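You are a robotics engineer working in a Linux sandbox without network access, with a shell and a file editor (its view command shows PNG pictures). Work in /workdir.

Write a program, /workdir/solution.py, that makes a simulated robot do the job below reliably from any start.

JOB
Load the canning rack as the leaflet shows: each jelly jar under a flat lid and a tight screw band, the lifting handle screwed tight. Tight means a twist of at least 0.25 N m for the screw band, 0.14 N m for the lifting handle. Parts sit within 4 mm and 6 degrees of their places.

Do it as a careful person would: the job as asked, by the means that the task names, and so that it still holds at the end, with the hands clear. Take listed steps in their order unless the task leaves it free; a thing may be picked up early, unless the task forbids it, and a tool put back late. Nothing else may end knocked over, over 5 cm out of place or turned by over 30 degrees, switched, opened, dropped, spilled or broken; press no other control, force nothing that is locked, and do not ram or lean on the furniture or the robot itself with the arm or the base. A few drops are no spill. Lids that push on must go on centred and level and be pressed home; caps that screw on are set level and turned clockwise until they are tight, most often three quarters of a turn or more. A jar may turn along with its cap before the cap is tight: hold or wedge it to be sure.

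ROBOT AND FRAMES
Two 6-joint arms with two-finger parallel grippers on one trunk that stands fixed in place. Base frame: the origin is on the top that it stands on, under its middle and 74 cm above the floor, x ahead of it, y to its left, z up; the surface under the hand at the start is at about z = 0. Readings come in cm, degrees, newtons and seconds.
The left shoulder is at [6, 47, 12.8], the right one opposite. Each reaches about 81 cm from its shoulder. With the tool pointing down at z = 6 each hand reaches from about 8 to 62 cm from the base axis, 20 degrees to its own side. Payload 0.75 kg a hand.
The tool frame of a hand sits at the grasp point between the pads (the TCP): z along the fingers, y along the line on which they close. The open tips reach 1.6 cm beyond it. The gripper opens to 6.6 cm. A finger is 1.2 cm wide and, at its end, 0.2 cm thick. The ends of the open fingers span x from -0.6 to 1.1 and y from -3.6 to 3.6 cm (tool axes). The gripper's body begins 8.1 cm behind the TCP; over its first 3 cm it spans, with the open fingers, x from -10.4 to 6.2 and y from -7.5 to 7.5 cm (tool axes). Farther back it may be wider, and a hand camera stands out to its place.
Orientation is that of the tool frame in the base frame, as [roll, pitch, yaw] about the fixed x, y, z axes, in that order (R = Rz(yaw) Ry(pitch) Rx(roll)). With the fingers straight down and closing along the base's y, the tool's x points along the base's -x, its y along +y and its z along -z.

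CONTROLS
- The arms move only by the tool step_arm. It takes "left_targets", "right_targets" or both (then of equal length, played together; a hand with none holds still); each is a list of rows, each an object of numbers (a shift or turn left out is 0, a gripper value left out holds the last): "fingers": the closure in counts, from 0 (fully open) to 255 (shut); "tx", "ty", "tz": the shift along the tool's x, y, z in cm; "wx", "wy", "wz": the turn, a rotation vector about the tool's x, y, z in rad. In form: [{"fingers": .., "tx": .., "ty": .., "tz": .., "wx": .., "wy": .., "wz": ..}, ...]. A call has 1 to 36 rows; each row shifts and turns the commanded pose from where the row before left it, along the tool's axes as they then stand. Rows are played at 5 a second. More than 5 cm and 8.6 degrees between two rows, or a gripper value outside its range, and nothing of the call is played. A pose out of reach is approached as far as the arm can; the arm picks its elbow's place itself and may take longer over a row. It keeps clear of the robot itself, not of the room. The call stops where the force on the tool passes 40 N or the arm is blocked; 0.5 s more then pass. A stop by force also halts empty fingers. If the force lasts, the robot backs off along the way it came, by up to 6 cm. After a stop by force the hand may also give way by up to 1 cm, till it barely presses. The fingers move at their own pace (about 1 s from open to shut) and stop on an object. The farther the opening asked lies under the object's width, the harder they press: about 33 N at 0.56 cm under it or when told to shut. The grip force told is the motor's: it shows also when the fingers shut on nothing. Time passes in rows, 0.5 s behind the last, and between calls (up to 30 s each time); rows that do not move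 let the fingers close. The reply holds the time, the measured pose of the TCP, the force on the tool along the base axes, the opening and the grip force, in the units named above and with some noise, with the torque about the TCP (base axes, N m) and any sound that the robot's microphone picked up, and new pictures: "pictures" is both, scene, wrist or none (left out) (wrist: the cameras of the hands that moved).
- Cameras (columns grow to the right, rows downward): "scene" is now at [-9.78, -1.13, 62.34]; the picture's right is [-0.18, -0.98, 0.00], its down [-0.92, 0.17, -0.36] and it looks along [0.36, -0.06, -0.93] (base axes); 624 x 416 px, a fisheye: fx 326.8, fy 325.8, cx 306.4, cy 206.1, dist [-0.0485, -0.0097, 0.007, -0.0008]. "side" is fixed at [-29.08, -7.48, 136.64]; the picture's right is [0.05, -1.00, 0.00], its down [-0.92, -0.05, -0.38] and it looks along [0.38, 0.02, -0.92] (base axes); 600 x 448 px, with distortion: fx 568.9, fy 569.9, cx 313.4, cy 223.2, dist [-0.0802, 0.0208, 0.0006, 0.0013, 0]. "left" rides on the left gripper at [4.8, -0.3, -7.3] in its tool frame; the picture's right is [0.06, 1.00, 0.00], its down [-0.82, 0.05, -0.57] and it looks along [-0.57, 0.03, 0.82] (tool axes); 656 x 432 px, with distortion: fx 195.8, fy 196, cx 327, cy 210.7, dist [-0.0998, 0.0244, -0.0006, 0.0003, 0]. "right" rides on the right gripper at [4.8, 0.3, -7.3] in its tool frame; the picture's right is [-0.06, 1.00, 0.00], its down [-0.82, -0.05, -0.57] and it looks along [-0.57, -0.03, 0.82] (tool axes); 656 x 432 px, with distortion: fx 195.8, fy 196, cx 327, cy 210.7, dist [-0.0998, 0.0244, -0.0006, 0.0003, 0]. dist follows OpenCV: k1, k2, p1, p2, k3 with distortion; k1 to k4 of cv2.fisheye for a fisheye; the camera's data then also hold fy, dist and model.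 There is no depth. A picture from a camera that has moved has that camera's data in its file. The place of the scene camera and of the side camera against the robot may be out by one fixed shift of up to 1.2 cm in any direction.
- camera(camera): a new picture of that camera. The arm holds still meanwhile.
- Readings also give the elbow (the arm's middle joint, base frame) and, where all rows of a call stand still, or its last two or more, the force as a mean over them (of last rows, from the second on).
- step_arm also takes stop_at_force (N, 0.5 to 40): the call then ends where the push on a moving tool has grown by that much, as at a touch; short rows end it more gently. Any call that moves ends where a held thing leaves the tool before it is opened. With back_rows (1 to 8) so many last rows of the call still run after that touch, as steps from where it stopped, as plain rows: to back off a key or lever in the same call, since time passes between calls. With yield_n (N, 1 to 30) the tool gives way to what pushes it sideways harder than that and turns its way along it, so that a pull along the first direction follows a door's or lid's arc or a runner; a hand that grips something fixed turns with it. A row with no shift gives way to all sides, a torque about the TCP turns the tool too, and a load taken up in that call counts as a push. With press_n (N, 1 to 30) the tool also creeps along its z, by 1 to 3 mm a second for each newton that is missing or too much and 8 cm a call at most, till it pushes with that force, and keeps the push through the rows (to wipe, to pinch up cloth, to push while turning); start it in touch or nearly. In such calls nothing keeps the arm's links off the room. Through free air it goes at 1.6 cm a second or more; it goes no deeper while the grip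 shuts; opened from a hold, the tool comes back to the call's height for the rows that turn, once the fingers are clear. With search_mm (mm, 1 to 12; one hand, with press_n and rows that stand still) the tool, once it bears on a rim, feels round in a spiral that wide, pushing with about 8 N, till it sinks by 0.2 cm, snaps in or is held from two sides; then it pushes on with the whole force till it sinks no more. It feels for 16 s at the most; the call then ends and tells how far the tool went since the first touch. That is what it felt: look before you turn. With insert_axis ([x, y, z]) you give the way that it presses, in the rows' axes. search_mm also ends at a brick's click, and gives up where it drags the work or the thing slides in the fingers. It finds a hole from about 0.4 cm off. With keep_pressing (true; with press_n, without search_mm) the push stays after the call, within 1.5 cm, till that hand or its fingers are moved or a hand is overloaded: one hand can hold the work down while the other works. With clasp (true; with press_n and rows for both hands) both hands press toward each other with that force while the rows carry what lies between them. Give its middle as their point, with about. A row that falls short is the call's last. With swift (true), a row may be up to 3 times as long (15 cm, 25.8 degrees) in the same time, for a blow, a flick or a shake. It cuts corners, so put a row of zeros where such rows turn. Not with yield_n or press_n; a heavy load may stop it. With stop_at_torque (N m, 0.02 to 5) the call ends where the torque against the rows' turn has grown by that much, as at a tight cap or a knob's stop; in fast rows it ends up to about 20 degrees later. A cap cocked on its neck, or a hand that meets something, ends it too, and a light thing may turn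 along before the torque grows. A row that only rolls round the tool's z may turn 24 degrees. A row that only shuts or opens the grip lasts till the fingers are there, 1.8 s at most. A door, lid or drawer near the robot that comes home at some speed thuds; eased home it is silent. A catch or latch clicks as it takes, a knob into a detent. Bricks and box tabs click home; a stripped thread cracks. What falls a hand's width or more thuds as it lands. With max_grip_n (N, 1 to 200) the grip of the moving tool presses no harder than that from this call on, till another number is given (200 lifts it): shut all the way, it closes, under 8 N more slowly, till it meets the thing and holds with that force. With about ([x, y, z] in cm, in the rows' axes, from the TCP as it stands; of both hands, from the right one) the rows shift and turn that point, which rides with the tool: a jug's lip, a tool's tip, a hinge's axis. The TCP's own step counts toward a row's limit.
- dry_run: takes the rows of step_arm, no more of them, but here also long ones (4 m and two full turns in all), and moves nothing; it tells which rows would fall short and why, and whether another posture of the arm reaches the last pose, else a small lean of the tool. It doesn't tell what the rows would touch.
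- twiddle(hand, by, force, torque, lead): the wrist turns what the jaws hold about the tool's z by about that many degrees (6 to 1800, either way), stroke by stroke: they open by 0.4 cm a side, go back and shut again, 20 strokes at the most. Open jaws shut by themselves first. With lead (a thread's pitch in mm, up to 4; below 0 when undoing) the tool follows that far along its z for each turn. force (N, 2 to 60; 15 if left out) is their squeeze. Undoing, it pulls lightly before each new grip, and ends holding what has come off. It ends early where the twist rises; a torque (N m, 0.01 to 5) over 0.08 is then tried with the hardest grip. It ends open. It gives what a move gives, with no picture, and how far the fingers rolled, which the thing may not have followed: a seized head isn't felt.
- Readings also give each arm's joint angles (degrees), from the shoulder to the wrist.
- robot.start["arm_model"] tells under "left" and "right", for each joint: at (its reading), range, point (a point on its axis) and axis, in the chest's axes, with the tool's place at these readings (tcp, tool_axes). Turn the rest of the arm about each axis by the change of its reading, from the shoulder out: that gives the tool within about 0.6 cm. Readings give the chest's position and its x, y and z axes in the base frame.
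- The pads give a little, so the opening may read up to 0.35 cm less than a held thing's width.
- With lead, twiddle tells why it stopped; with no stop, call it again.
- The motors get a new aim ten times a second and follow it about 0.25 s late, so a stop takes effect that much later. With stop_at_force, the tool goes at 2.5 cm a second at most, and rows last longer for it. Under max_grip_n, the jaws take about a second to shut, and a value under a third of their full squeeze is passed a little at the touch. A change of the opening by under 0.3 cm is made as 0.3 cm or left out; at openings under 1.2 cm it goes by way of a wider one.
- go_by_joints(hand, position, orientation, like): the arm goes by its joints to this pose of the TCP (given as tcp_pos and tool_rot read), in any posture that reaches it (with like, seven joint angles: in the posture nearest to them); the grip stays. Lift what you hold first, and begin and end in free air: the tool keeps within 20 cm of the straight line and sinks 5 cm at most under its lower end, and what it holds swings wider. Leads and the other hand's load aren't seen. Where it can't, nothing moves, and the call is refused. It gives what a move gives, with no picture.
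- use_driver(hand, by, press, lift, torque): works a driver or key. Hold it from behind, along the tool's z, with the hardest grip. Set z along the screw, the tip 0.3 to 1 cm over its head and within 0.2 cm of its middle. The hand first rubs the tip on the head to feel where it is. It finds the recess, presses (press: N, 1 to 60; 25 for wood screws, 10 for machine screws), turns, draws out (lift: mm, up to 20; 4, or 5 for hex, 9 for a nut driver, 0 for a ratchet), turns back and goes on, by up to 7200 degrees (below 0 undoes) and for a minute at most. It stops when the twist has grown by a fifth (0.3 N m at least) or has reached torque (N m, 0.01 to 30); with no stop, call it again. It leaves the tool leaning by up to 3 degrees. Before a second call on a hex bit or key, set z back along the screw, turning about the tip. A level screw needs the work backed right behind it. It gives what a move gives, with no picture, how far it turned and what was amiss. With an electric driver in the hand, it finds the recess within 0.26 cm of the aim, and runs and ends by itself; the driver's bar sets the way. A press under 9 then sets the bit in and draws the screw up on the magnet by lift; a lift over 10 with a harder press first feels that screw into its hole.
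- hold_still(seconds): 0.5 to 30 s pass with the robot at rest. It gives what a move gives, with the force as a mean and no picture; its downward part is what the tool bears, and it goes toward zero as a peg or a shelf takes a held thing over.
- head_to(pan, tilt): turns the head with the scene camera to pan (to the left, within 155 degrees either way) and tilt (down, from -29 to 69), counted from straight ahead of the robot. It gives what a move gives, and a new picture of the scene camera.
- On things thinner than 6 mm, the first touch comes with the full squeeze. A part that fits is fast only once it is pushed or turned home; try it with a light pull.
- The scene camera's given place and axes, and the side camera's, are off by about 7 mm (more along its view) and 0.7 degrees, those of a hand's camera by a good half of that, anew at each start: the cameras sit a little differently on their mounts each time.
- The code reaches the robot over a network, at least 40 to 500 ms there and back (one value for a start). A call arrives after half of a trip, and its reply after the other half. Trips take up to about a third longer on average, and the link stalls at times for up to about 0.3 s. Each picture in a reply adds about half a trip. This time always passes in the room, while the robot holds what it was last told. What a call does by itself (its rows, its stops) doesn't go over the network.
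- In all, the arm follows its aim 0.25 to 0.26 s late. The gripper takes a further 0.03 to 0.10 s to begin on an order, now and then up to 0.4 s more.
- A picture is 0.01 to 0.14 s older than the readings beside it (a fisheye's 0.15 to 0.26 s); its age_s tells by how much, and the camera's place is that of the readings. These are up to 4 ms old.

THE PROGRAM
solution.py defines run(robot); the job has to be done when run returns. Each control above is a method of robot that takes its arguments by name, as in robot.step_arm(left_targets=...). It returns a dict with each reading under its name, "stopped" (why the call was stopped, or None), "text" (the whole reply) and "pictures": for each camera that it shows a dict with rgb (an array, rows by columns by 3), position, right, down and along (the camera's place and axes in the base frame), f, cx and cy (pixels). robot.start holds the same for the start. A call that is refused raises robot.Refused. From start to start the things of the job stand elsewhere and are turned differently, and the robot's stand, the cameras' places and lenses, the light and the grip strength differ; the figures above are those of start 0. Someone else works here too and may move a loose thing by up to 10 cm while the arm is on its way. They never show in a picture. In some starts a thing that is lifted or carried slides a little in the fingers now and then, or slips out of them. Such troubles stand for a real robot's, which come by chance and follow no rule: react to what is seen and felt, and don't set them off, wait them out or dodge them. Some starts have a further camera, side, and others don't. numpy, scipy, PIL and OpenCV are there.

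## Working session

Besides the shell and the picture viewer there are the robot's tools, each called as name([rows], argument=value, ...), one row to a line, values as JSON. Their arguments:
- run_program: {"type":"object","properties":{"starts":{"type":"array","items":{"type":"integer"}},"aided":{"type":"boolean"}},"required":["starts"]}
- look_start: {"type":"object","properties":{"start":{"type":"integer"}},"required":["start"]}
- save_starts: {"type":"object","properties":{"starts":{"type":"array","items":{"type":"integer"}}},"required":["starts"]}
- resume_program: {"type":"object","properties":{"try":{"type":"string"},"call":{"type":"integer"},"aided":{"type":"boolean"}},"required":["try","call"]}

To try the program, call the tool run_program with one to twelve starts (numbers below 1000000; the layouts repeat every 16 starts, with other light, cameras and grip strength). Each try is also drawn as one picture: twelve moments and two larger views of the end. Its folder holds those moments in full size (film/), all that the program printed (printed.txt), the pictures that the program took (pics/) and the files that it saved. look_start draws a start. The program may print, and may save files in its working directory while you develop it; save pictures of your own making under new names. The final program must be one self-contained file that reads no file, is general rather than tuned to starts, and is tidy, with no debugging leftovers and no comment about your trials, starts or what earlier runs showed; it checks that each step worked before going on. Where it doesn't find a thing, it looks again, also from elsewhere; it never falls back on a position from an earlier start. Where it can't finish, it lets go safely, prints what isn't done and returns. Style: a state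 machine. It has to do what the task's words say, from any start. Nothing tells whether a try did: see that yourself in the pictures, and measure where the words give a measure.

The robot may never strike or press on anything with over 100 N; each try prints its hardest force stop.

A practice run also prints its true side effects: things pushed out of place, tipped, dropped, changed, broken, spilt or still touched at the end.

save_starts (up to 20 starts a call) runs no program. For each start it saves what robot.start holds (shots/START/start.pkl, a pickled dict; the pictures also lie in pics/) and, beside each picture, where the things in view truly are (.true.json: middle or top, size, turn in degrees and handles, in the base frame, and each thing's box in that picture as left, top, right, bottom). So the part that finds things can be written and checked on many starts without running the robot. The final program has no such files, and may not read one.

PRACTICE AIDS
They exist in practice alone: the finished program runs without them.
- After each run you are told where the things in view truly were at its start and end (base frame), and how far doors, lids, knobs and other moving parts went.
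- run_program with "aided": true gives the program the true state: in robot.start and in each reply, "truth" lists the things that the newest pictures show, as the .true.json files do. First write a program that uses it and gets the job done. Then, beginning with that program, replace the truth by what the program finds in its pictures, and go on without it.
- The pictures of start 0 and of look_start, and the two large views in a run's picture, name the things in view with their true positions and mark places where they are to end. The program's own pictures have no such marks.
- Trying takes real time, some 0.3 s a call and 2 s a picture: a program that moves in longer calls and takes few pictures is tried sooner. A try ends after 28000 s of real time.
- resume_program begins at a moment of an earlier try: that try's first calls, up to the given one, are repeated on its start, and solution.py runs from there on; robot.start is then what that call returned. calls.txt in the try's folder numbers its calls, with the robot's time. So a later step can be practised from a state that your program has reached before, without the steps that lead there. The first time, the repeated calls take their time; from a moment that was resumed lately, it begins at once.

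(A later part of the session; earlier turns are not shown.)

```bash
cd /workdir; cat src/d_arm.py src/e_room.py
```

```text
# ---------------------------------------------------------------- one arm

class Trouble(Exception):
    """A step did not work out; it may be tried again."""


class Arm:
    """Moves one hand to true poses, making up for the play of its joints."""

    def __init__(self, robot, side, calibration):
        start = robot.start
        self.robot, self.side = robot, side
        self.sign = 1 if side == "left" else -1
        self.shoulder = np.array(start["chest position"]) + start["arm_model"][side]["point"][1]
        self.read(start)
        self.aim = self.q.copy()
        self.play, self.bias = JOINT_PLAY.copy(), np.zeros(6)
        self.goal, self.load = self.q, None
        view = View(start["pictures"][side])
        p, R = forward(self.q)
        self.model = ArmModel(calibration, int(side == "right"), self.shoulder,
                              R.T @ (view.p - self.shoulder - p), R.T @ view.R)

    def read(self, reply):
        R = Rotation.from_euler("xyz", reply[self.side + "_tool_rot"], degrees=True).as_matrix()
        self.q = inverse(reply[self.side + "_tcp_pos"] - self.shoulder, R)
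        self.opening = reply[self.side + "_opening"]
        self.twist = reply[self.side + "_moment"][2]

    @property
    def p(self):
        return self.model.tool(self.q)[0]

    @property
    def R(self):
        return self.model.tool(self.q)[1]

    @property
    def heading(self):
        return heading_of(-self.R[:, 0])

    def bearing(self, p):
        return heading_of(p - self.shoulder)

    def polar(self, bearing, radius, z):
        return at_height(self.shoulder + radius * towards(bearing), z)

    def reaches(self, p, R):
        q = self.model.joints(p, R)
        return bool(np.all(q > JOINT_LOW) and np.all(q < JOINT_HIGH))

    def eased(self, p, R):
        """The orientation R, leant outwards as far as it takes to reach p."""
        across = towards(self.bearing(p) - np.pi / 2)
        for angle in np.arange(0, 30) * DEG:
            leant = from_vector(across * angle) @ R
            if self.model.joints(p, leant)[2] > JOINT_LOW[2]:
                return leant
        return R

    def send(self, rows, **options):
        try:
            reply = self.robot.step_arm(**{self.side + "_targets": rows}, **options)
        except self.robot.Refused as refusal:
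            raise Trouble(f"the {self.side} arm refused a move: {refusal}")
        self.read(reply)
        if reply["stopped"] or any("out of reach" in key for key in reply):
            self.aim = self.q.copy()
            raise Trouble(f"the {self.side} hand was stopped: {reply['stopped'] or 'out of reach'}")
        return reply

    def command(self, aims, rest=0, **options):
        """Plays joint aims, in as many rows as the limits ask for."""
        steps = [self.aim]
        for aim in aims:
            (p0, R0), (p1, R1) = forward(steps[-1]), forward(aim)
            turn = max(angle_between(R0, R1), abs(aim[5] - steps[-1][5]))
            most = 23 * DEG if np.array_equal(aim[:5], steps[-1][:5]) else 8.2 * DEG
            parts = np.ceil(max(np.linalg.norm(p1 - p0) / 4.5, turn / most, 1))
            steps.extend(np.linspace(steps[-1], aim, int(parts) + 1)[1:])
        steps += steps[-1:] * rest
        for first in range(0, len(steps) - 1, 36):
            poses = [forward(step) for step in steps[first:first + 37]]
            rows = [np.r_[R0.T @ (p1 - p0), to_vector(R0.T @ R1)] for (p0, R0), (p1, R1) in zip(poses, poses[1:])]
            rows = [dict(zip(("tx", "ty", "tz", "wx", "wy", "wz"), row.round(6).tolist())) for row in rows]
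            reply = self.send(rows, **options)
            self.aim = steps[first + len(rows)]
        return reply

    def follow(self, path, rest=0, free=True):
        """Follows joint angles, each aim leading its joint by the play; in free air it learns that play."""
        before, q, aim, way, aims = self.q, self.q, self.aim, np.zeros(6), []
        for target in path:
            moves = np.abs(target - q) > 0.05 * DEG
            way = np.where(moves, np.sign(target - q), way)
            q = np.where(moves, target, q)
            aim = np.where(moves, q + self.bias + way * self.play, aim)
            aims.append(aim)
        self.goal = q
        reply = self.command(aims, rest)
        if free:
            stuck = (self.q - before) / (q - before + 1e-9) < 0.3
            short = 0.7 * (q - self.q) * np.abs(way) + 0.15 * JOINT_PLAY * way * stuck
            play = np.clip(self.play + short * way / 2, 0.6 * JOINT_PLAY, 2 * JOINT_PLAY)
            self.bias, self.play = self.bias + short - way * (play - self.play), play
        return reply

    def line(self, p, R, step, start=None):
        """Joint angles along a straight line of the tool."""
        p0, R0 = self.model.tool(self.q if start is None else start)
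        turn = to_vector(R @ R0.T)
        count = int(np.ceil(max(np.linalg.norm(p - p0) / step, np.linalg.norm(turn) / (5 * DEG), 1)))
        return [self.model.joints(p0 + t * (p - p0), from_vector(t * turn) @ R0)
                for t in np.arange(1, count + 1) / count]

    def arc(self, p, R, start=None):
        """Joint angles along a curve round the shoulder, the wrist turning evenly."""
        q0, q1 = self.q if start is None else start, self.model.joints(p, R)
        p0, R0 = self.model.tool(q0)
        ends = np.array([[self.bearing(end), gap(end, self.shoulder), end[2]] for end in (p0, p)])
        swing, roll = ends[1, 0] - ends[0, 0], q1[5] - q0[5]
        rest = to_vector((rot_z(swing) @ R0 @ rot_z(roll)).T @ R)
        turn = max(abs(swing - roll), abs(roll) / 1.5) + np.linalg.norm(rest)
        count = int(np.ceil(max(np.linalg.norm(p - p0) / 3.0, turn / (7.5 * DEG), 1)))
        path = []
        for t in np.arange(1, count + 1) / count:
            on_way = self.polar(*(ends[0] + t * (ends[1] - ends[0])))
            turned = rot_z(t * swing) @ R0 @ rot_z(t * roll) @ from_vector(t * rest)
            path.append(self.model.joints(on_way, self.eased(on_way, turned)))
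        return path

    def swing(self, p, R, start=None):
        """Joint angles of a way on which all joints turn evenly."""
        q0, q1 = self.q if start is None else start, self.model.joints(p, R)
        return list(np.linspace(q0, q1, int(np.max(np.abs(q1 - q0)) / (4 * DEG)) + 2)[1:])

    def move(self, p, R, step=1.5):
        self.follow(self.line(p, R, step))

    def trimmed(self, p, R, slack):
        """Joint angles for a pose; large joints within slack stay, and the wrist makes up for them."""
        q = self.model.joints(p, R)
        q[:3] = np.where(np.abs(q - self.q)[:3] < np.array(slack) * DEG, self.q[:3], q[:3])
        tcp, axes = self.model.tool(q)
        wrist = tcp - HAND * axes[:, 2]
        along = unit(p - wrist)
        return self.model.joints(wrist + HAND * along, turn_onto(R[:, 2], along) @ R)

    def settle(self, p, R, across=0.07, along=0.25):
        """Corrects the pose till the tool is within these distances of it, across and along the fingers."""
        for _ in range(8):
            miss = R.T @ (p - self.p)
            if np.hypot(*miss[:2]) < across and abs(miss[2]) < along and angle_between(R, self.R) < 1.2 * DEG:
                return
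            self.follow([self.trimmed(p, R, (0.25, along, 0.25))], rest=1)
        if np.linalg.norm(p - self.p) > 0.8:
            raise Trouble(f"the {self.side} hand does not get to {np.round(p, 1)}")

    def creep(self, p, R, way, step):
        """Goes along way to p a short step at a time, till it meets something; tells how much is left."""
        learnt, stalls, left = (self.bias, self.play), 0, (p - self.p) @ way
        while left > 0.12 and stalls < 3:
            asked = left / np.ceil(left / step)
            self.follow([self.trimmed(p - (left - asked) * way, R, (0.2, 0, 0.12))], rest=1)
            left, gain = (p - self.p) @ way, left - (p - self.p) @ way
            learnt, stalls = ((self.bias, self.play), 0) if gain > 0.4 * asked else (learnt, stalls + 1)
        self.bias, self.play = learnt
        return left

    def screw(self, axis, roll, force):
        """Rolls the wrist to an angle over an upright axis, pressing down by the springs of shoulder and elbow."""
        q = self.model.joints(at_height(axis, self.p[2]), facing(self.heading))
        levers = gap(axis, self.shoulder) - np.array([0, UPPER_ARM * np.sin(q[1] + UPPER_BEND)])
        aim = (q + self.bias)[:5]
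        aim[1:3] += force * levers / JOINT_SPRING + [self.play[1], 0]
        self.command([np.r_[aim, self.aim[5]], np.r_[aim, roll]], rest=1)

    def roll_to(self, angle):
        self.command([np.r_[self.aim[:5], angle]], rest=1)

    def relax(self):
        """Stops pushing on whatever the hand touches."""
        self.command([self.q + self.bias])

    def set_fingers(self, opening, **options):
        counts = float(np.clip(255 * (1 - opening / FULL_OPENING), 0, 255))
        self.send([{"fingers": counts}, {"fingers": counts}], **options)

    def close_on(self, kind, width):
        self.set_fingers(0, max_grip_n=kind.squeeze)
        if abs(self.opening - width) > 0.35:
            raise Trouble(f"the fingers did not get the {kind.name}")

    def release(self, opening=FULL_OPENING):
        self.relax()
        self.load = None
        self.set_fingers(opening, max_grip_n=200)

    def still_holds(self):
        width = self.load.kind.width if lean(-self.load.axis) < 45 * DEG else ROD_WIDTH
        return abs(self.opening - width) < 0.45

    def look(self):
        """A picture of the hand camera in its true pose, the fingers marked as blind."""
        reply = self.send([{"tz": 0.0}], pictures="wrist")
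        view = View(reply["pictures"].get(self.side) or self.robot.camera(camera=self.side)["pictures"][self.side])
        view.p, view.R = self.model.camera(self.q)
        p, R = self.model.mount()
        for solid in finger_solids(self.opening):
            corners = np.clip(view.pixels((solid - p) @ R), -3000, 3000).astype(np.int32)
            cv2.fillConvexPoly(view.blind, cv2.convexHull(corners), 1.0)
        return view

    def check_rack(self, view):
        """Learns from the holes of the rack in a fresh view; tells whether they were seen."""
        calibration = self.model.calibration
        sighting = sight_rack(view, calibration.rack, calibration.rack_turn)
        good = sighting is not None and self.model.add_rack(self.q, sighting)
        view.p, view.R = self.model.camera(self.q)
        return good


# ---------------------------------------------------------------- room to move

def block(front, rear, step):
    """Points on the skin of a block between two rectangles, each given as z, x0, x1, y0, y1."""
    points = []
    for t in np.linspace(0, 1, int(abs(front[0] - rear[0]) / step) + 2):
        z, x0, x1, y0, y1 = np.array(front) * (1 - t) + np.array(rear) * t
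        xs, ys = (np.linspace(low, high, int((high - low) / step) + 2) for low, high in ((x0, x1), (y0, y1)))
        points += [(x, y, z) for x in xs for y in ys if t in (0, 1) or x in xs[[0, -1]] or y in ys[[0, -1]]]
    return np.array(points)


FINGER = np.r_[block((1.6, -0.28, 0.82, 0, 0.25), (-2.4, -1.6, 1.75, 0.3, 2.0), 0.6),
               block((-2.4, -1.6, 1.75, 0.3, 2.0), (-4.5, -2.5, 2.5, 0.4, 2.8), 1.1),
               block((-4.5, -2.5, 2.5, 0.4, 2.8), (-7.4, -2.2, 2.2, 0.4, 2.7), 1.5)]
BODY = np.r_[block((-7.4, -2.8, 2.8, -7.5, 7.5), (-10, -2.8, 2.8, -7.5, 7.5), 1.6),
             block((-7.1, 2.8, 6.2, -1.4, 1.4), (-9.4, 2.8, 6.2, -1.4, 1.4), 1.3),
             block((-8.6, -4.2, 1.5, -2.4, 2.4), (-13.5, -4.2, 1.5, -2.4, 2.4), 2.5),
             block((-9.8, -11.3, -9, -2.6, 2.6), (-13.5, -9, -4, -2.6, 2.6), 1.5),
             block((-13.5, -3, 3, -3, 3), (-23, -3, 3, -3, 3), 2.5)]


@lru_cache
def hand_shape(opening):
    finger = FINGER + [0, opening / 2, 0]
    return np.r_[finger, finger * [1, -1, 1], BODY]


def arm_shape(arm, p, R, opening=FULL_OPENING):
    """Points on the skin of a hand in a pose, and of its forearm."""
    q = arm.model.joints(p, R)
    elbow = arm.shoulder + UPPER_ARM * (rot_z(q[0]) @ rot_y(q[1] + UPPER_BEND))[:, 2]
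    forearm = np.linspace(p - HAND * R[:, 2], elbow, 10)[:, None] + 3.3 * CIRCLE @ (rot_z(q[0]) @ rot_y(q[1] + q[2])).T
    return np.r_[p + hand_shape(opening) @ R.T, forearm.reshape(-1, 3)]


def outline_of(thing):
    """Points round both ends and the middle of a part."""
    ring = thing.kind.radius * CIRCLE @ turn_onto(UP, thing.axis).T
    return np.concatenate([thing.p + thing.axis * thing.kind.height * t + ring for t in (0, 0.5, 1)])


def columns_of(thing):
    """Upright cylinders (x, y, radius, top) that enclose a part."""
    kind = thing.kind
    if thing.upright:
        return [(*thing.p[:2], kind.radius, thing.p[2] + kind.height)]
    along = np.linspace(0, kind.height, int(kind.height / 1.5) + 2)
    return [(*point[:2], kind.radius, point[2] + kind.radius) for point in thing.p + along[:, None] * thing.axis]


def distance_to(points, columns):
    """The least distance, up to 4, of some points from some upright cylinders."""
    low, high = points.min(axis=0) - 4, points.max(axis=0) + 4
    centres, radii = columns[:, :2], columns[:, 2:3]
    near = columns[np.all((centres + radii > low[:2]) & (centres - radii < high[:2]), axis=1) & (columns[:, 3] > low[2])]
    beside = np.hypot(points[:, None, 0] - near[:, 0], points[:, None, 1] - near[:, 1]) - near[:, 2]
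    return float(np.maximum(beside, points[:, None, 2] - near[:, 3]).min(initial=4.0))


def hold_of(kind, pitch=0.0):
    """How an upright part sits in a hand that takes it from above at this pitch, in the tool frame."""
    axis = facing(0, pitch).T @ UP
    return Thing(kind, [kind.offset, 0, PAD_Z] - axis * (kind.grip - PAD_Z), axis)


def pose_for(load, point, heading):
    """The pose of a hand whose load stands upright with its underside at point."""
    R = facing(heading)
    R = turn_onto(R @ load.axis, UP) @ R
    return point - R @ load.p, R


def entry_of(kind, p, R):
    """Where the fingers of a grip from above are drawn back just clear of the part."""
    return p + R[:, 2] * (kind.height - kind.grip + TIP + 0.7) / R[2, 2]


def side_pose(point, heading, elevation):
    """The pose in which the pads pinch point, the fingers coming in along heading and sloping down."""
    R = facing(heading, elevation - np.pi / 2)
    return point - R @ [PAD_X, 0, PAD_Z], R


def way_in(p, R):
    """The poses by which a slanting hand comes to a grip: high behind it, behind it, at it."""
    return [(p - 6 * R[:, 2] + 8 * UP, R), (p - 6 * R[:, 2], R), (p - 3 * R[:, 2], R), (p, R)]


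class Room:
    """What stands on the table and in the rack, and how the hands get at it."""

    MAST = [(0, 0, 5.6, 5.5), (0, 0, 4.3, 13), (-2, 0, 3.2, 35), (-6, 0, 4, 60)]

    def __init__(self, calibration, arms):
        self.calibration, self.arms = calibration, arms
        self.scenery, self.things, self.racked = [], [], {}
        self.phantoms, self.mishaps = [], []

    # ------------------------------------------------------------ what is where

    def place(self, number):
        return self.calibration.rack if number == STUD else self.calibration.cup(number)

    def record(self, number, thing):
        self.racked[thing.kind, number] = thing.relative(self.calibration.rack, rot_z(self.calibration.rack_turn))

    def part(self, kind, number):
        return self.racked[kind, number].carried(self.calibration.rack, rot_z(self.calibration.rack_turn))

    def parts(self):
        return self.things + [self.part(*key) for key in self.racked]

    def loose(self, kind):
        return [thing for thing in self.things if thing.kind is kind]

    def empty(self, kind):
        return [number for number in kind.places if (kind, number) not in self.racked]

    def due(self, kind):
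        """How many parts of a kind must still be on the table."""
        return max(len(self.empty(kind)) - sum(arm.load is not None and arm.load.kind is kind for arm in self.arms), 0)

    def complete(self):
        return all(len(self.loose(kind)) >= self.due(kind) for kind in LEAFLET_ORDER)

    def find(self, view, centre, half):
        """What looks like loose parts in a view, leaving out the robot, the rack and the leaflet."""
        rack, blind = self.calibration.rack, view.blind.copy()
        screens = self.MAST[:2] + [(*rack[:2], PLATE_R + 0.5, CUP_Z)] + [column for column in self.scenery if column[3] > 1]
        screens += [column for key in self.racked for column in columns_of(self.part(*key))]
        for x, y, _ in (arm.shoulder for arm in self.arms):
            screens += [(x, y, 10.8, 2), (x, y, 6, 9), (x, y, 3.5, 16), (x - 12, y, 6, 6), (x - 17, y, 6, 6)]
        for x, y, radius, top in screens:
            view.hide(np.r_[radius * CIRCLE, radius * CIRCLE + top * UP] + [x, y, 0])
        found, view.blind = find_things(view, centre, half), blind
        return [thing for thing in found if all(gap(thing.middle, screen) > screen[2] + 0.5 for screen in screens)]

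    def update(self, found, doubted):
        """Takes in the parts found in a view; doubted ones that were not found stay only while some are missing."""
        for thing in doubted:
            thing.score, thing.measured = 0.0, False
        things = found + [thing for thing in self.things if all(gap(thing.middle, new.middle) > 4 for new in found)]
        self.things = sorted(things, key=lambda thing: -thing.measured - thing.score)
        self.things = [thing for kind in LEAFLET_ORDER for thing in self.loose(kind)[:self.due(kind)]]

    def survey(self, view):
        """Takes stock from a view of the whole table."""
        self.scenery = find_scenery(view, self.calibration.rack)
        for arm in self.arms:
            view.hide(arm.p + 1.15 * hand_shape(FULL_OPENING) @ arm.R.T)
        found = self.find(view, np.add(TABLE_HIGH, TABLE_LOW) / 2, np.subtract(TABLE_HIGH, TABLE_LOW) / 2 + 4)
        found = [thing for thing in distinct(found) if thing.score > {JAR: 0.25, LID: 0.55, BAND: 0.45, HANDLE: 0.3}[thing.kind]
                 and not any(other.kind is thing.kind and gap(other.middle, thing.middle) < 2 for other in self.phantoms)]
        self.update(found, self.things)

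    def refresh(self, view, centre):
        """Measures the loose parts round centre in the view of a hand, and returns them."""
        known = [thing for thing in self.things if gap(thing.middle, centre) < 14 and view.shows(thing)]
        located = [(locate(view, guess), guess in known) for guess in self.find(view, centre, 18) + known]
        seen = distinct(thing for thing, expected in located if thing and (expected or thing.score > 0.76))
        self.update(seen, known)
        return [thing for thing in seen if thing in self.things]

    # ------------------------------------------------------------ what is in the way

    def columns(self, ignore=None):
        """All that is in the way, but for the parts round the point ignore."""
        rack = self.calibration.rack
        columns = self.MAST + self.scenery + [(*rack[:2], PLATE_R, PLATE_Z), (*rack[:2], 0.9, STUD_Z)]
        columns += [(*self.place(number)[:2], CUP_R + 0.2, CUP_Z) for number in CUPS]
        columns += [(*arm.shoulder[:2], *size) for arm in self.arms for size in ((10.2, 2.5), (8.5, 21))]
        for thing in self.parts():
            if ignore is None or gap(thing.middle, ignore) > 2:
                columns += columns_of(thing)
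        return np.array(columns)

    def ceiling(self):
        """The height above which a hand passes over all parts."""
        return max([JAR.height + PLATE_Z] + [column[3] for thing in self.parts() for column in columns_of(thing)])

    def clearance(self, arm, poses, ignore=None, load=None, opening=FULL_OPENING):
        """How close an arm, and a load given in the frame of its hand, come to anything in these poses."""
        columns, least = self.columns(ignore), np.inf
        for p, R in poses:
            shape = arm_shape(arm, p, R, opening)
            shape = shape if load is None else np.r_[shape, outline_of(load.carried(p, R))]
            least = min(least, distance_to(shape, columns), p[2] + (BODY @ R[2]).min())
        return least

    def dislike(self, p, R):
        """How much a pose is like those that a hand was bound for when something went wrong."""
        return sum(np.exp(-(angle_between(R, other_R) / (25 * DEG)) ** 2)
                   for other_p, other_R in self.mishaps if gap(p, other_p) < 9)

    # ------------------------------------------------------------ plans

    def plan_heading(self, arm, load, point, liked=0.0, spare=0.0):
        """Score and heading of the best pose in which a load stands at point; liked counts from the arm's bearing."""
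        options, bearing = [], arm.bearing(point)
        for turn in np.arange(-165, 166, 15) * DEG:
            p, R = pose_for(load, point, bearing + turn)
            entry = entry_of(load.kind, p, R)
            if arm.reaches(p, R) and arm.reaches(entry + spare * towards(bearing), R):
                room = self.clearance(arm, [(p, R), (entry, R), (entry + 5 * UP, R)], point)
                if room > 0.2 + spare / 2:
                    options.append((min(room, 2.5) - 0.3 * abs(turn - liked) - self.dislike(p, R), bearing + turn))
        return max(options, default=None)

    def can_grip(self, arm, thing, spare=0.5):
        """Whether the hand can take a part with its fingers straight down."""
        return self.plan_heading(arm, hold_of(thing.kind), thing.p, spare=spare) is not None

    def plan_grip(self, arm, thing, liked=0.0):
        """The pose in which to take an upright part from above, leaning only if there is little room."""
        options = []
        for pitch in np.array([0, 10, -10, 20, -20, 28, -28]) * DEG:
            hold = hold_of(thing.kind, pitch)
            plan = self.plan_heading(arm, hold, thing.p, liked, spare=0.5 if pitch else 0)
            if plan:
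                options.append((plan[0] - 3 * abs(pitch) - bool(pitch), pose_for(hold, thing.p, plan[1])))
                if options[-1][0] > 0.3:
                    break
        return max(options, key=lambda option: option[0])[1] if options else None

    def free_spots(self, kind, arms):
        """Places on the table for a part within reach of these arms, the roomiest first."""
        columns = self.columns()
        spots = np.mgrid[4:42:1.0, -45:45:1.0].reshape(2, -1).T
        radii = np.array([np.linalg.norm(spots - arm.shoulder[:2], axis=1) for arm in arms])
        room = (np.linalg.norm(spots[:, None] - columns[:, :2], axis=2) - columns[:, 2]
                - np.clip(columns[:, 3] - 3, 0, 6) * 0.3).min(axis=1) - kind.radius
        score = np.minimum(room, 9) - 0.3 * np.maximum(radii.max(axis=0) - 48, 0)
        usable = (room > 0.5) & (radii.min(axis=0) > 22) & (radii.max(axis=0) < 58)
        return [Thing(kind, at_height(spots[k], 0)) for k in np.argsort(-score) if usable[k]][:90]

    def plan_relay(self, arm, taker):
        """A spot, and a heading, at which arm sets its load down for taker."""
        for spot in self.free_spots(arm.load.kind, [arm, taker]):
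            plan = self.can_grip(taker, spot) and self.plan_heading(arm, arm.load, spot.p, spare=0.5)
            if plan:
                return spot, plan[1]
        return None

    def side_grips(self, arm, point, headings, elevations, sweep):
        """Slanting grips on point that stay clear while turned by sweep either way: room, heading, elevation."""
        grips = []
        for heading in headings:
            for elevation in elevations:
                poses = [side_pose(point, heading - sweep, elevation)] + way_in(*side_pose(point, heading + sweep, elevation))
                if all(arm.reaches(*pose) for pose in poses):
                    grips.append((self.clearance(arm, poses, point), heading, elevation))
        return [grip for grip in grips if grip[0] > 0.3]

    def plan_two_hands(self, axis):
        """Which arm holds the jar at axis and which turns its band, each with its heading and elevation."""
        low, high, best = at_height(axis, HOLD_Z), at_height(axis, TURN_Z), (-np.inf, None)
        for holder, turner in (self.arms, self.arms[::-1]):
            holds = self.side_grips(holder, low, np.arange(0, 360, 10) * DEG, np.array([19, 23, 27, 32]) * DEG, 0)
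            turns = holds and self.side_grips(turner, high, turner.bearing(axis) + np.arange(-70, 71, 10) * DEG,
                                              np.array([45, 55, 65, 75]) * DEG, SWEEP)
            shapes = [arm_shape(holder, *side_pose(low, *hold[1:]), 5.8) for hold in holds]
            for turn_room, heading, elevation in turns:
                poses = [side_pose(high, heading + side, elevation) for side in (-SWEEP, SWEEP)]
                tree = cKDTree(np.concatenate([arm_shape(turner, *pose, 5.8) for pose in poses]))
                cost = 0.2 * abs(elevation - 58 * DEG) + 0.4 * self.dislike(*poses[1])
                for (hold_room, *hold), shape in zip(holds, shapes):
                    rooms = np.minimum([hold_room, turn_room, tree.query(shape, distance_upper_bound=3)[0].min() - 0.1], 2)
                    score = rooms.min() + 0.2 * rooms.mean() - cost - 0.4 * self.dislike(*side_pose(low, *hold))
                    if rooms.min() > 0.15 and score > best[0]:
                        best = score, ((holder, *hold), (turner, heading, elevation))
        return best[1]

    def plan_rod_grip(self, arms, handle):
        """Which arm takes the lying handle by its rod, leaning over the knob, and the pose in which it does."""
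        point, options = handle.p + handle.axis * ROD_GRIP, []
        slopes = [(0, 90 + slope) for slope in (4, 12, 20, 27, 34)] + [(180, 90 - slope) for slope in (30, 38)]
        for arm in arms:
            for flip, elevation in np.array(slopes) * DEG:
                for skew in np.array([0, -7, 7, -14, 14]) * DEG:
                    p, R = side_pose(point, heading_of(handle.axis) + flip + skew, elevation)
                    p = p + 0.3 * R[:, 2]
                    poses = [(p, R), (p - 3 * R[:, 2], R), (p - 3 * R[:, 2] + 5 * UP, R), (p + 5 * UP, R)]
                    if arm.reaches(*poses[0]) and arm.reaches(*poses[1]):
                        room = self.clearance(arm, poses, handle.middle, opening=ROD_OPENING)
                        cost = 2 * abs(elevation - 110 * DEG) + 4 * abs(skew) + 0.01 * gap(point, arm.shoulder)
                        options += [(min(room, 2) - cost - self.dislike(p, R), arm, p, R)] if room > 0.2 else []
        return max(options, key=lambda option: option[0])[1:] if options else None

    def plan_standing(self, arm, taker):
        """Where and in which pose arm stands up the handle that it holds by the rod, for taker."""
        for spot in self.free_spots(HANDLE, [arm, taker]):
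            options, outward = [], arm.bearing(spot.p) + np.pi * (arm.load.axis[0] > 0)
            for turn in np.arange(-90, 91, 15) * DEG if self.can_grip(taker, spot) else ():
                p, R = pose_for(arm.load, spot.p, outward + turn)
                poses = way_in(p, R) + [(p + 9 * UP, R)]
                if all(arm.reaches(*pose) for pose in poses):
                    room = self.clearance(arm, poses)
                    options += [(min(room, 2) - 0.3 * abs(turn) - self.dislike(p, R), p, R)] if room > 0.6 else []
            if options:
                return (spot, *max(options, key=lambda option: option[0])[1:])
        return None
```

```bash
cd /workdir; sed -n 1,330p src/f_job.py
```

```text
# ---------------------------------------------------------------- the job

class Job:
    """The state machine: each state is a method that returns the next state."""

    def __init__(self, robot):
        self.robot = robot
        self.calibration = Calibration()
        self.arms = [Arm(robot, side, self.calibration) for side in ("left", "right")]
        self.room = Room(self.calibration, self.arms)
        self.calibrated, self.tight, self.rounds = set(), set(), Counter()
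        self.arm = self.thing = self.number = self.unchecked = None
        self.troubles = self.fumbles = self.progress = self.idle = 0
        self.state = self.survey

    def step(self):
        try:
            self.state = self.state()
        except (Trouble, ValueError, self.robot.Refused) as trouble:
            print(f"{self.state.__name__}: {trouble}")
            self.troubles, self.idle = self.troubles + 1, self.idle + 3
            self.room.mishaps += [arm.model.tool(arm.goal) for arm in self.arms]
            self.state = self.recover
        self.idle += 1
        if len(self.room.racked) + len(self.tight) > self.progress:
            self.progress, self.idle = len(self.room.racked) + len(self.tight), 0
            self.room.mishaps.clear()
        if self.state and self.idle > PATIENCE:
            self.state = self.give_up

    # ------------------------------------------------------------ getting about

    def other(self, arm):
        return self.arms[arm is self.arms[0]]

    def nearest(self, point):
        return min(self.arms, key=lambda arm: gap(arm.shoulder, point))

    def cruising_height(self, arm):
        depth = TIP if arm.load is None else max(TIP, -(outline_of(arm.load) @ arm.R[2]).min())
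        return self.room.ceiling() + 1.5 + depth

    def room_along(self, arm, path):
        other, poses = self.other(arm), [arm.model.tool(q) for q in path]
        tree = cKDTree(arm_shape(other, other.p, other.R))
        between = min(tree.query(arm_shape(arm, *pose), distance_upper_bound=5)[0].min() for pose in poses)
        return min(self.room.clearance(arm, poses, load=arm.load), between - 1)

    def clearest(self, arm, ways):
        """The first of some ways that has room enough, or else the one with the most."""
        rooms = []
        for way in ways:
            rooms.append(self.room_along(arm, way))
            if rooms[-1] > 1.4:
                return way
        if max(rooms) < -0.5:
            raise Trouble(f"the {arm.side} hand finds no clear way")
        return ways[np.argmax(rooms)]

    def rise(self, arm, height):
        above = at_height(arm.p, height)
        if arm.p[2] < height - 0.5:
            arm.move(above, arm.eased(above, arm.R))

    def travel(self, arm, p, R):
        """Takes a hand that points down up, over everything and down to a pose."""
        height = self.cruising_height(arm)
        self.rise(arm, height)
        over = at_height(p, max(p[2], height))
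        R_over, detour = arm.eased(over, R), []
        for end, turned in ((arm.p, arm.R), (over, R)):
            point = arm.polar(arm.bearing(end), 30, max(end[2], 16))
            detour += arm.arc(point, turned, detour[-1] if detour else None)
        path = self.clearest(arm, [arm.arc(over, R_over), detour + arm.arc(over, R_over, detour[-1])])
        arm.follow(path + (arm.line(p, arm.eased(p, R), 1.5, path[-1]) if p[2] < over[2] else []))

    def swing(self, arm, p, R):
        """Changes between upright and slanting poses, by way of a higher one if need be."""
        ways = [arm.swing(p, R)]
        for height in (26, 36):
            for bearing in (arm.bearing(p), arm.bearing(arm.p)):
                for end, turned in ((arm.p, arm.R), (p, R)):
                    first = arm.swing(arm.polar(bearing, 35, height), rot_z(bearing - arm.bearing(end)) @ turned)
                    ways.append(first + arm.swing(p, R, first[-1]))
        ways = ways[:1] + [way for way in ways[1:] if np.all(way > JOINT_LOW - 0.05) and np.all(way < JOINT_HIGH + 0.05)]
        arm.follow(self.clearest(arm, ways))

    def park(self, arm):
        p, R = arm.polar(0, 28, 22), facing(0)
        if lean(-arm.R[:, 2]) > 42 * DEG or abs(arm.q[3]) > 60 * DEG:
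            self.rise(arm, 16)
            self.swing(arm, p, R)
        elif np.linalg.norm(arm.p - p) > 2 or angle_between(arm.R, R) > 10 * DEG:
            self.travel(arm, p, R)

    def take_over(self, arm):
        self.park(self.other(arm))
        self.arm = arm
        return arm

    def withdraw(self, arm, distance, opening=FULL_OPENING):
        """Opens the hand and draws it back along its fingers."""
        arm.release(opening)
        arm.move(arm.p - distance * arm.R[:, 2], arm.R, step=0.8)

    # ------------------------------------------------------------ looking

    def scan(self, point):
        """Looks with the nearest hand for parts round a point of the table."""
        arm = self.take_over(self.nearest(point))
        bearing, radius = arm.bearing(point), gap(point, arm.shoulder)
        for reach in (radius - 8, radius - 18, radius - 28):
            p, R = arm.polar(bearing, np.clip(reach, 24, 48), 21), facing(bearing, 25 * DEG * (radius < 28))
            if self.room.clearance(arm, [(p, R)], load=arm.load) > 1.5:
                self.travel(arm, p, R)
                return self.room.refresh(arm.look(), point)
        return []

    def spot_again(self, arm, thing):
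        """Measures a loose part where it was last seen; None if it is no longer there."""
        seen = self.room.refresh(arm.look(), thing.middle)
        return next((other for other in seen if other.kind is thing.kind and gap(other.middle, thing.middle) < 4), None)

    def view_place(self, arm, number):
        """Looks at a place of the rack from beside it, so that nothing held hides it; also tells if the rack was seen."""
        for turn in np.array([160, -160, 120, -120, 80, -80]) * DEG:
            target = self.room.place(number)
            heading = arm.bearing(target) + turn
            p, R = at_height(target + 4.5 * towards(heading), self.cruising_height(arm) + 1.5), facing(heading)
            if self.room.clearance(arm, [(p, arm.eased(p, R))], load=arm.load) > 1:
                self.travel(arm, p, R)
                view = arm.look()
                self.calibration.loosen_rack(0.15, 0.5 * DEG)
                yield view, arm.check_rack(view)

    def see_part(self, arm, kind, number):
        """Measures a part in the rack and notes where it is; None if it isn't there."""
        for tries, (view, _) in enumerate(islice(self.view_place(arm, number), 3)):
            guess = Thing(kind, at_height(self.room.place(number), (TOUCH_Z[kind] + SEAT_Z[kind]) / 2))
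            thing = measure(view, guess, free_height=kind in (BAND, HANDLE), spread=1.0 + 0.6 * tries)
            if thing is not None and (kind is LID or gap(thing.p, guess.p) < 0.7):
                self.room.record(number, thing)
                return thing
        return None

    def see_load(self, arm, view):
        if not arm.still_holds():
            raise Trouble(f"the {arm.load.kind.name} has left the fingers")
        arm.load = measure_held(view, arm.load, arm.p, arm.R)

    # ------------------------------------------------------------ gripping and setting down

    def grip(self, arm, kind, p, R, width):
        """Lines the hand up with a grip, goes in along the fingers and closes them."""
        arm.settle(p - R[:, 2] * ((p - arm.p) @ R[:, 2]), R, across=0.12, along=0.5)
        if arm.creep(p, R, R[:, 2], step=0.6) > 0.35:
            raise Trouble(f"the fingers met something at the {kind.name}")
        arm.close_on(kind, width)

    def lift(self, arm, thing):
        """Takes up a part that has just been gripped, and so drawn between the fingers."""
        load = thing.relative(arm.p, arm.R)
        arm.load, self.fumbles = Thing(load.kind, load.p * [1, 0, 1], unit(load.axis * [1, 0, 1])), 0
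        arm.move(arm.p + 2 * UP, arm.R, step=0.7)

    def set_down(self, arm, point, heading, entry):
        """Lowers the load onto point, lined up from the height entry on."""
        self.travel(arm, *pose_for(arm.load, at_height(point, entry + 1.5), heading))
        if arm.load.kind is not LID:
            self.see_load(arm, arm.look())
        p, R = pose_for(arm.load, at_height(point, entry + 0.5), heading)
        arm.move(p, R, step=0.5)
        arm.settle(p, R)
        if arm.creep(*pose_for(arm.load, point - 0.1 * UP, heading), -UP, step=0.45) > 0.6:
            raise Trouble(f"the {arm.load.kind.name} does not come down")

    def let_go(self, arm, kind):
        self.withdraw(arm, kind.height - kind.grip + TIP + 1)

    def regrip(self, thing, liked):
        """Takes hold of a part in the rack from above."""
        arm, kind = self.take_over(self.nearest(thing.p)), thing.kind
        self.unchecked = kind, self.number
        plan = self.room.plan_heading(arm, hold_of(kind), thing.p, liked, spare=-0.5)
        if plan is None:
            raise Trouble(f"the {kind.name} in the rack cannot be gripped")
        p, R = pose_for(hold_of(kind), thing.p, plan[1])
        self.travel(arm, entry_of(kind, p, R), R)
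        self.grip(arm, kind, p, R, kind.width)

    def wind_back(self, arm, kind, axis):
        """Grips a part that is being screwed on anew, crosswise to the last grip so as to centre it."""
        arm.release(min(kind.width + 1.5, FULL_OPENING))
        arm.settle(at_height(axis, SEAT_Z[kind] + kind.grip + 0.3), facing(arm.heading), across=0.15, along=0.25)
        arm.roll_to(arm.aim[5] - 270 * DEG)
        arm.close_on(kind, kind.width)

    # ------------------------------------------------------------ states: taking stock

    def survey(self):
        """Finds the rack, the loose parts and what else stands about, with the arms out of the way."""
        for arm in sorted(self.arms, key=lambda arm: -arm.sign * arm.p[1]):
            self.park(arm)
        scene = View(self.robot.head_to(pan=(0, 12, -12)[self.troubles % 3], tilt=62)["pictures"]["scene"])
        rack, ready = find_rack(scene), len(self.calibrated) == 2
        if rack is None and not ready:
            raise Trouble("the rack is not to be seen")
        if rack is not None and gap(rack, self.calibration.rack) > 4:
            self.calibration.put_rack(rack)
        elif rack is not None and ready:
            scene.p += self.calibration.rack - rack
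        self.room.survey(scene)
        if not ready:
            return self.calibrate
        return self.choose if self.room.complete() else self.search

    def calibrate(self):
        """Lets each hand look at the rack's holes and at its own fingers."""
        for arm in sorted(set(self.arms) - self.calibrated, key=lambda arm: gap(arm.shoulder, self.calibration.rack)):
            self.take_over(arm)
            views, sightings = [], 0
            for short, aside, z, turn, pitch in CALIBRATION_POSES:
                rack = self.calibration.rack
                bearing = arm.bearing(rack)
                p = arm.polar(bearing, min(gap(rack, arm.shoulder), 52) - short, z) + aside * towards(bearing + np.pi / 2)
                self.travel(arm, p, facing(bearing + turn * DEG, pitch * DEG))
                views.append(arm.look())
                sightings += arm.check_rack(views[-1])
                if sightings >= 4 and arm.model.add_fingers(views, arm.opening):
                    self.calibrated.add(arm)
                    break
            else:
                raise Trouble(f"the {arm.side} hand does not see the rack well")
        return self.survey

    def search(self):
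        """Goes over the table with the hand cameras till all parts are found."""
        for y in (0, 20, 40, 60, -20, -40, -60):
            for x in (2, 21, 40, 56):
                if not self.room.complete() and all(gap((x, y), arm.shoulder) > 12 for arm in self.arms):
                    self.scan(np.array([x, y, 0.0]))
        return self.choose

    def inspect(self):
        """Checks the place of the rack that was last worked on."""
        kind, number = self.unchecked
        holder = next((arm for arm in self.arms if arm.load is not None), None)
        seen = self.see_part(self.take_over(holder or self.nearest(self.room.place(number))), kind, number)
        self.unchecked, self.number = None, number
        if seen is None:
            self.tight.discard((kind, number))
            if self.room.racked.pop((kind, number), None) is not None:
                raise Trouble(f"the {kind.name} is not in its place")
        elif kind is LID and gap(seen.p, self.room.part(JAR, number).p) > 0.33:
            return self.take_lid_off
        elif seen.p[2] > SEAT_Z[kind] + 0.25:
            self.tight.discard((kind, number))
        return self.choose

    # ------------------------------------------------------------ states: what to do next

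    def choose(self):
        """Picks the next step in the leaflet's order."""
        if self.unchecked:
            return self.inspect
        for arm in self.arms:
            if arm.load is not None:
                self.take_over(arm)
                return self.deliver
        for kind in LEAFLET_ORDER:
            slack = [number for number in self.slack(kind) if (kind, number) in self.room.racked]
            for number in slack:
                self.thing, self.number = self.room.part(kind, number), number
                if kind is HANDLE or (self.thing.p[2] > SEAT_Z[BAND] + 0.17 and self.rounds[number] < 2):
                    return self.take_hold
            if self.room.empty(kind):
                return self.assign(kind)
            if slack:
                self.number = slack[self.troubles % len(slack)]
                return self.tighten_band
        return self.finish

    def slack(self, kind):
        """The places where a part of this kind is yet to be screwed tight."""
        return [number for number in kind.places if kind in (BAND, HANDLE) and (kind, number) not in self.tight]

    def setters(self, kind, number):
        """The arms that can set a part on a place of the rack."""
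        target = Thing(kind, at_height(self.room.place(number), TOUCH_Z[kind]))
        able = [arm for arm in self.arms if self.room.can_grip(arm, target)]
        return able or [self.nearest(target.p)]

    def assign(self, kind):
        """Pairs a loose part with an empty place, so that few parts have to change hands."""
        things, empty = self.room.loose(kind), self.room.empty(kind)
        if not things:
            raise Trouble(f"no {kind.name} is to be seen")
        if not things[0].upright:
            self.thing, self.number = things[0], STUD
            return self.fetch_rod
        takers = [[arm for arm in self.arms if self.room.can_grip(arm, thing, spare=0)] for thing in things]
        setters = [self.setters(kind, number) for number in empty]
        cost = np.array([[gap(thing.p, self.calibration.rack) + (0 if set(take) & set(put) else 100 if take else 1000)
                          for put in setters] for thing, take in zip(things, takers)])
        pairs = zip(*linear_sum_assignment(cost))
        row, column = min(pairs, key=lambda pair: cost[pair] - 150 * (len(takers[pair[0]]) == 2))
        self.thing, self.number = things[row], empty[column]
        able = takers[row] or [arm for arm in self.arms if self.room.plan_grip(arm, self.thing)]
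        if not able:
            return self.look_closer
        place = self.room.place(self.number)
        self.take_over(min(able, key=lambda arm: (arm not in setters[column], gap(arm.shoulder, place))))
        return self.fetch

    def look_closer(self):
        """Measures a part that seems to be out of reach."""
        if self.thing.measured:
            raise Trouble(f"the {self.thing.kind.name} cannot be gripped where it is")
        self.scan(self.thing.middle)
        return self.lost_sight(self.thing)

    def lost_sight(self, thing):
        """The state to go on with after a part was not found where it was thought to be."""
        if thing in self.room.things:
            self.room.things.remove(thing)
            self.room.phantoms.append(thing)
            self.room.mishaps.append((self.arm.p, self.arm.R))
        return self.choose if self.room.complete() else self.survey
```

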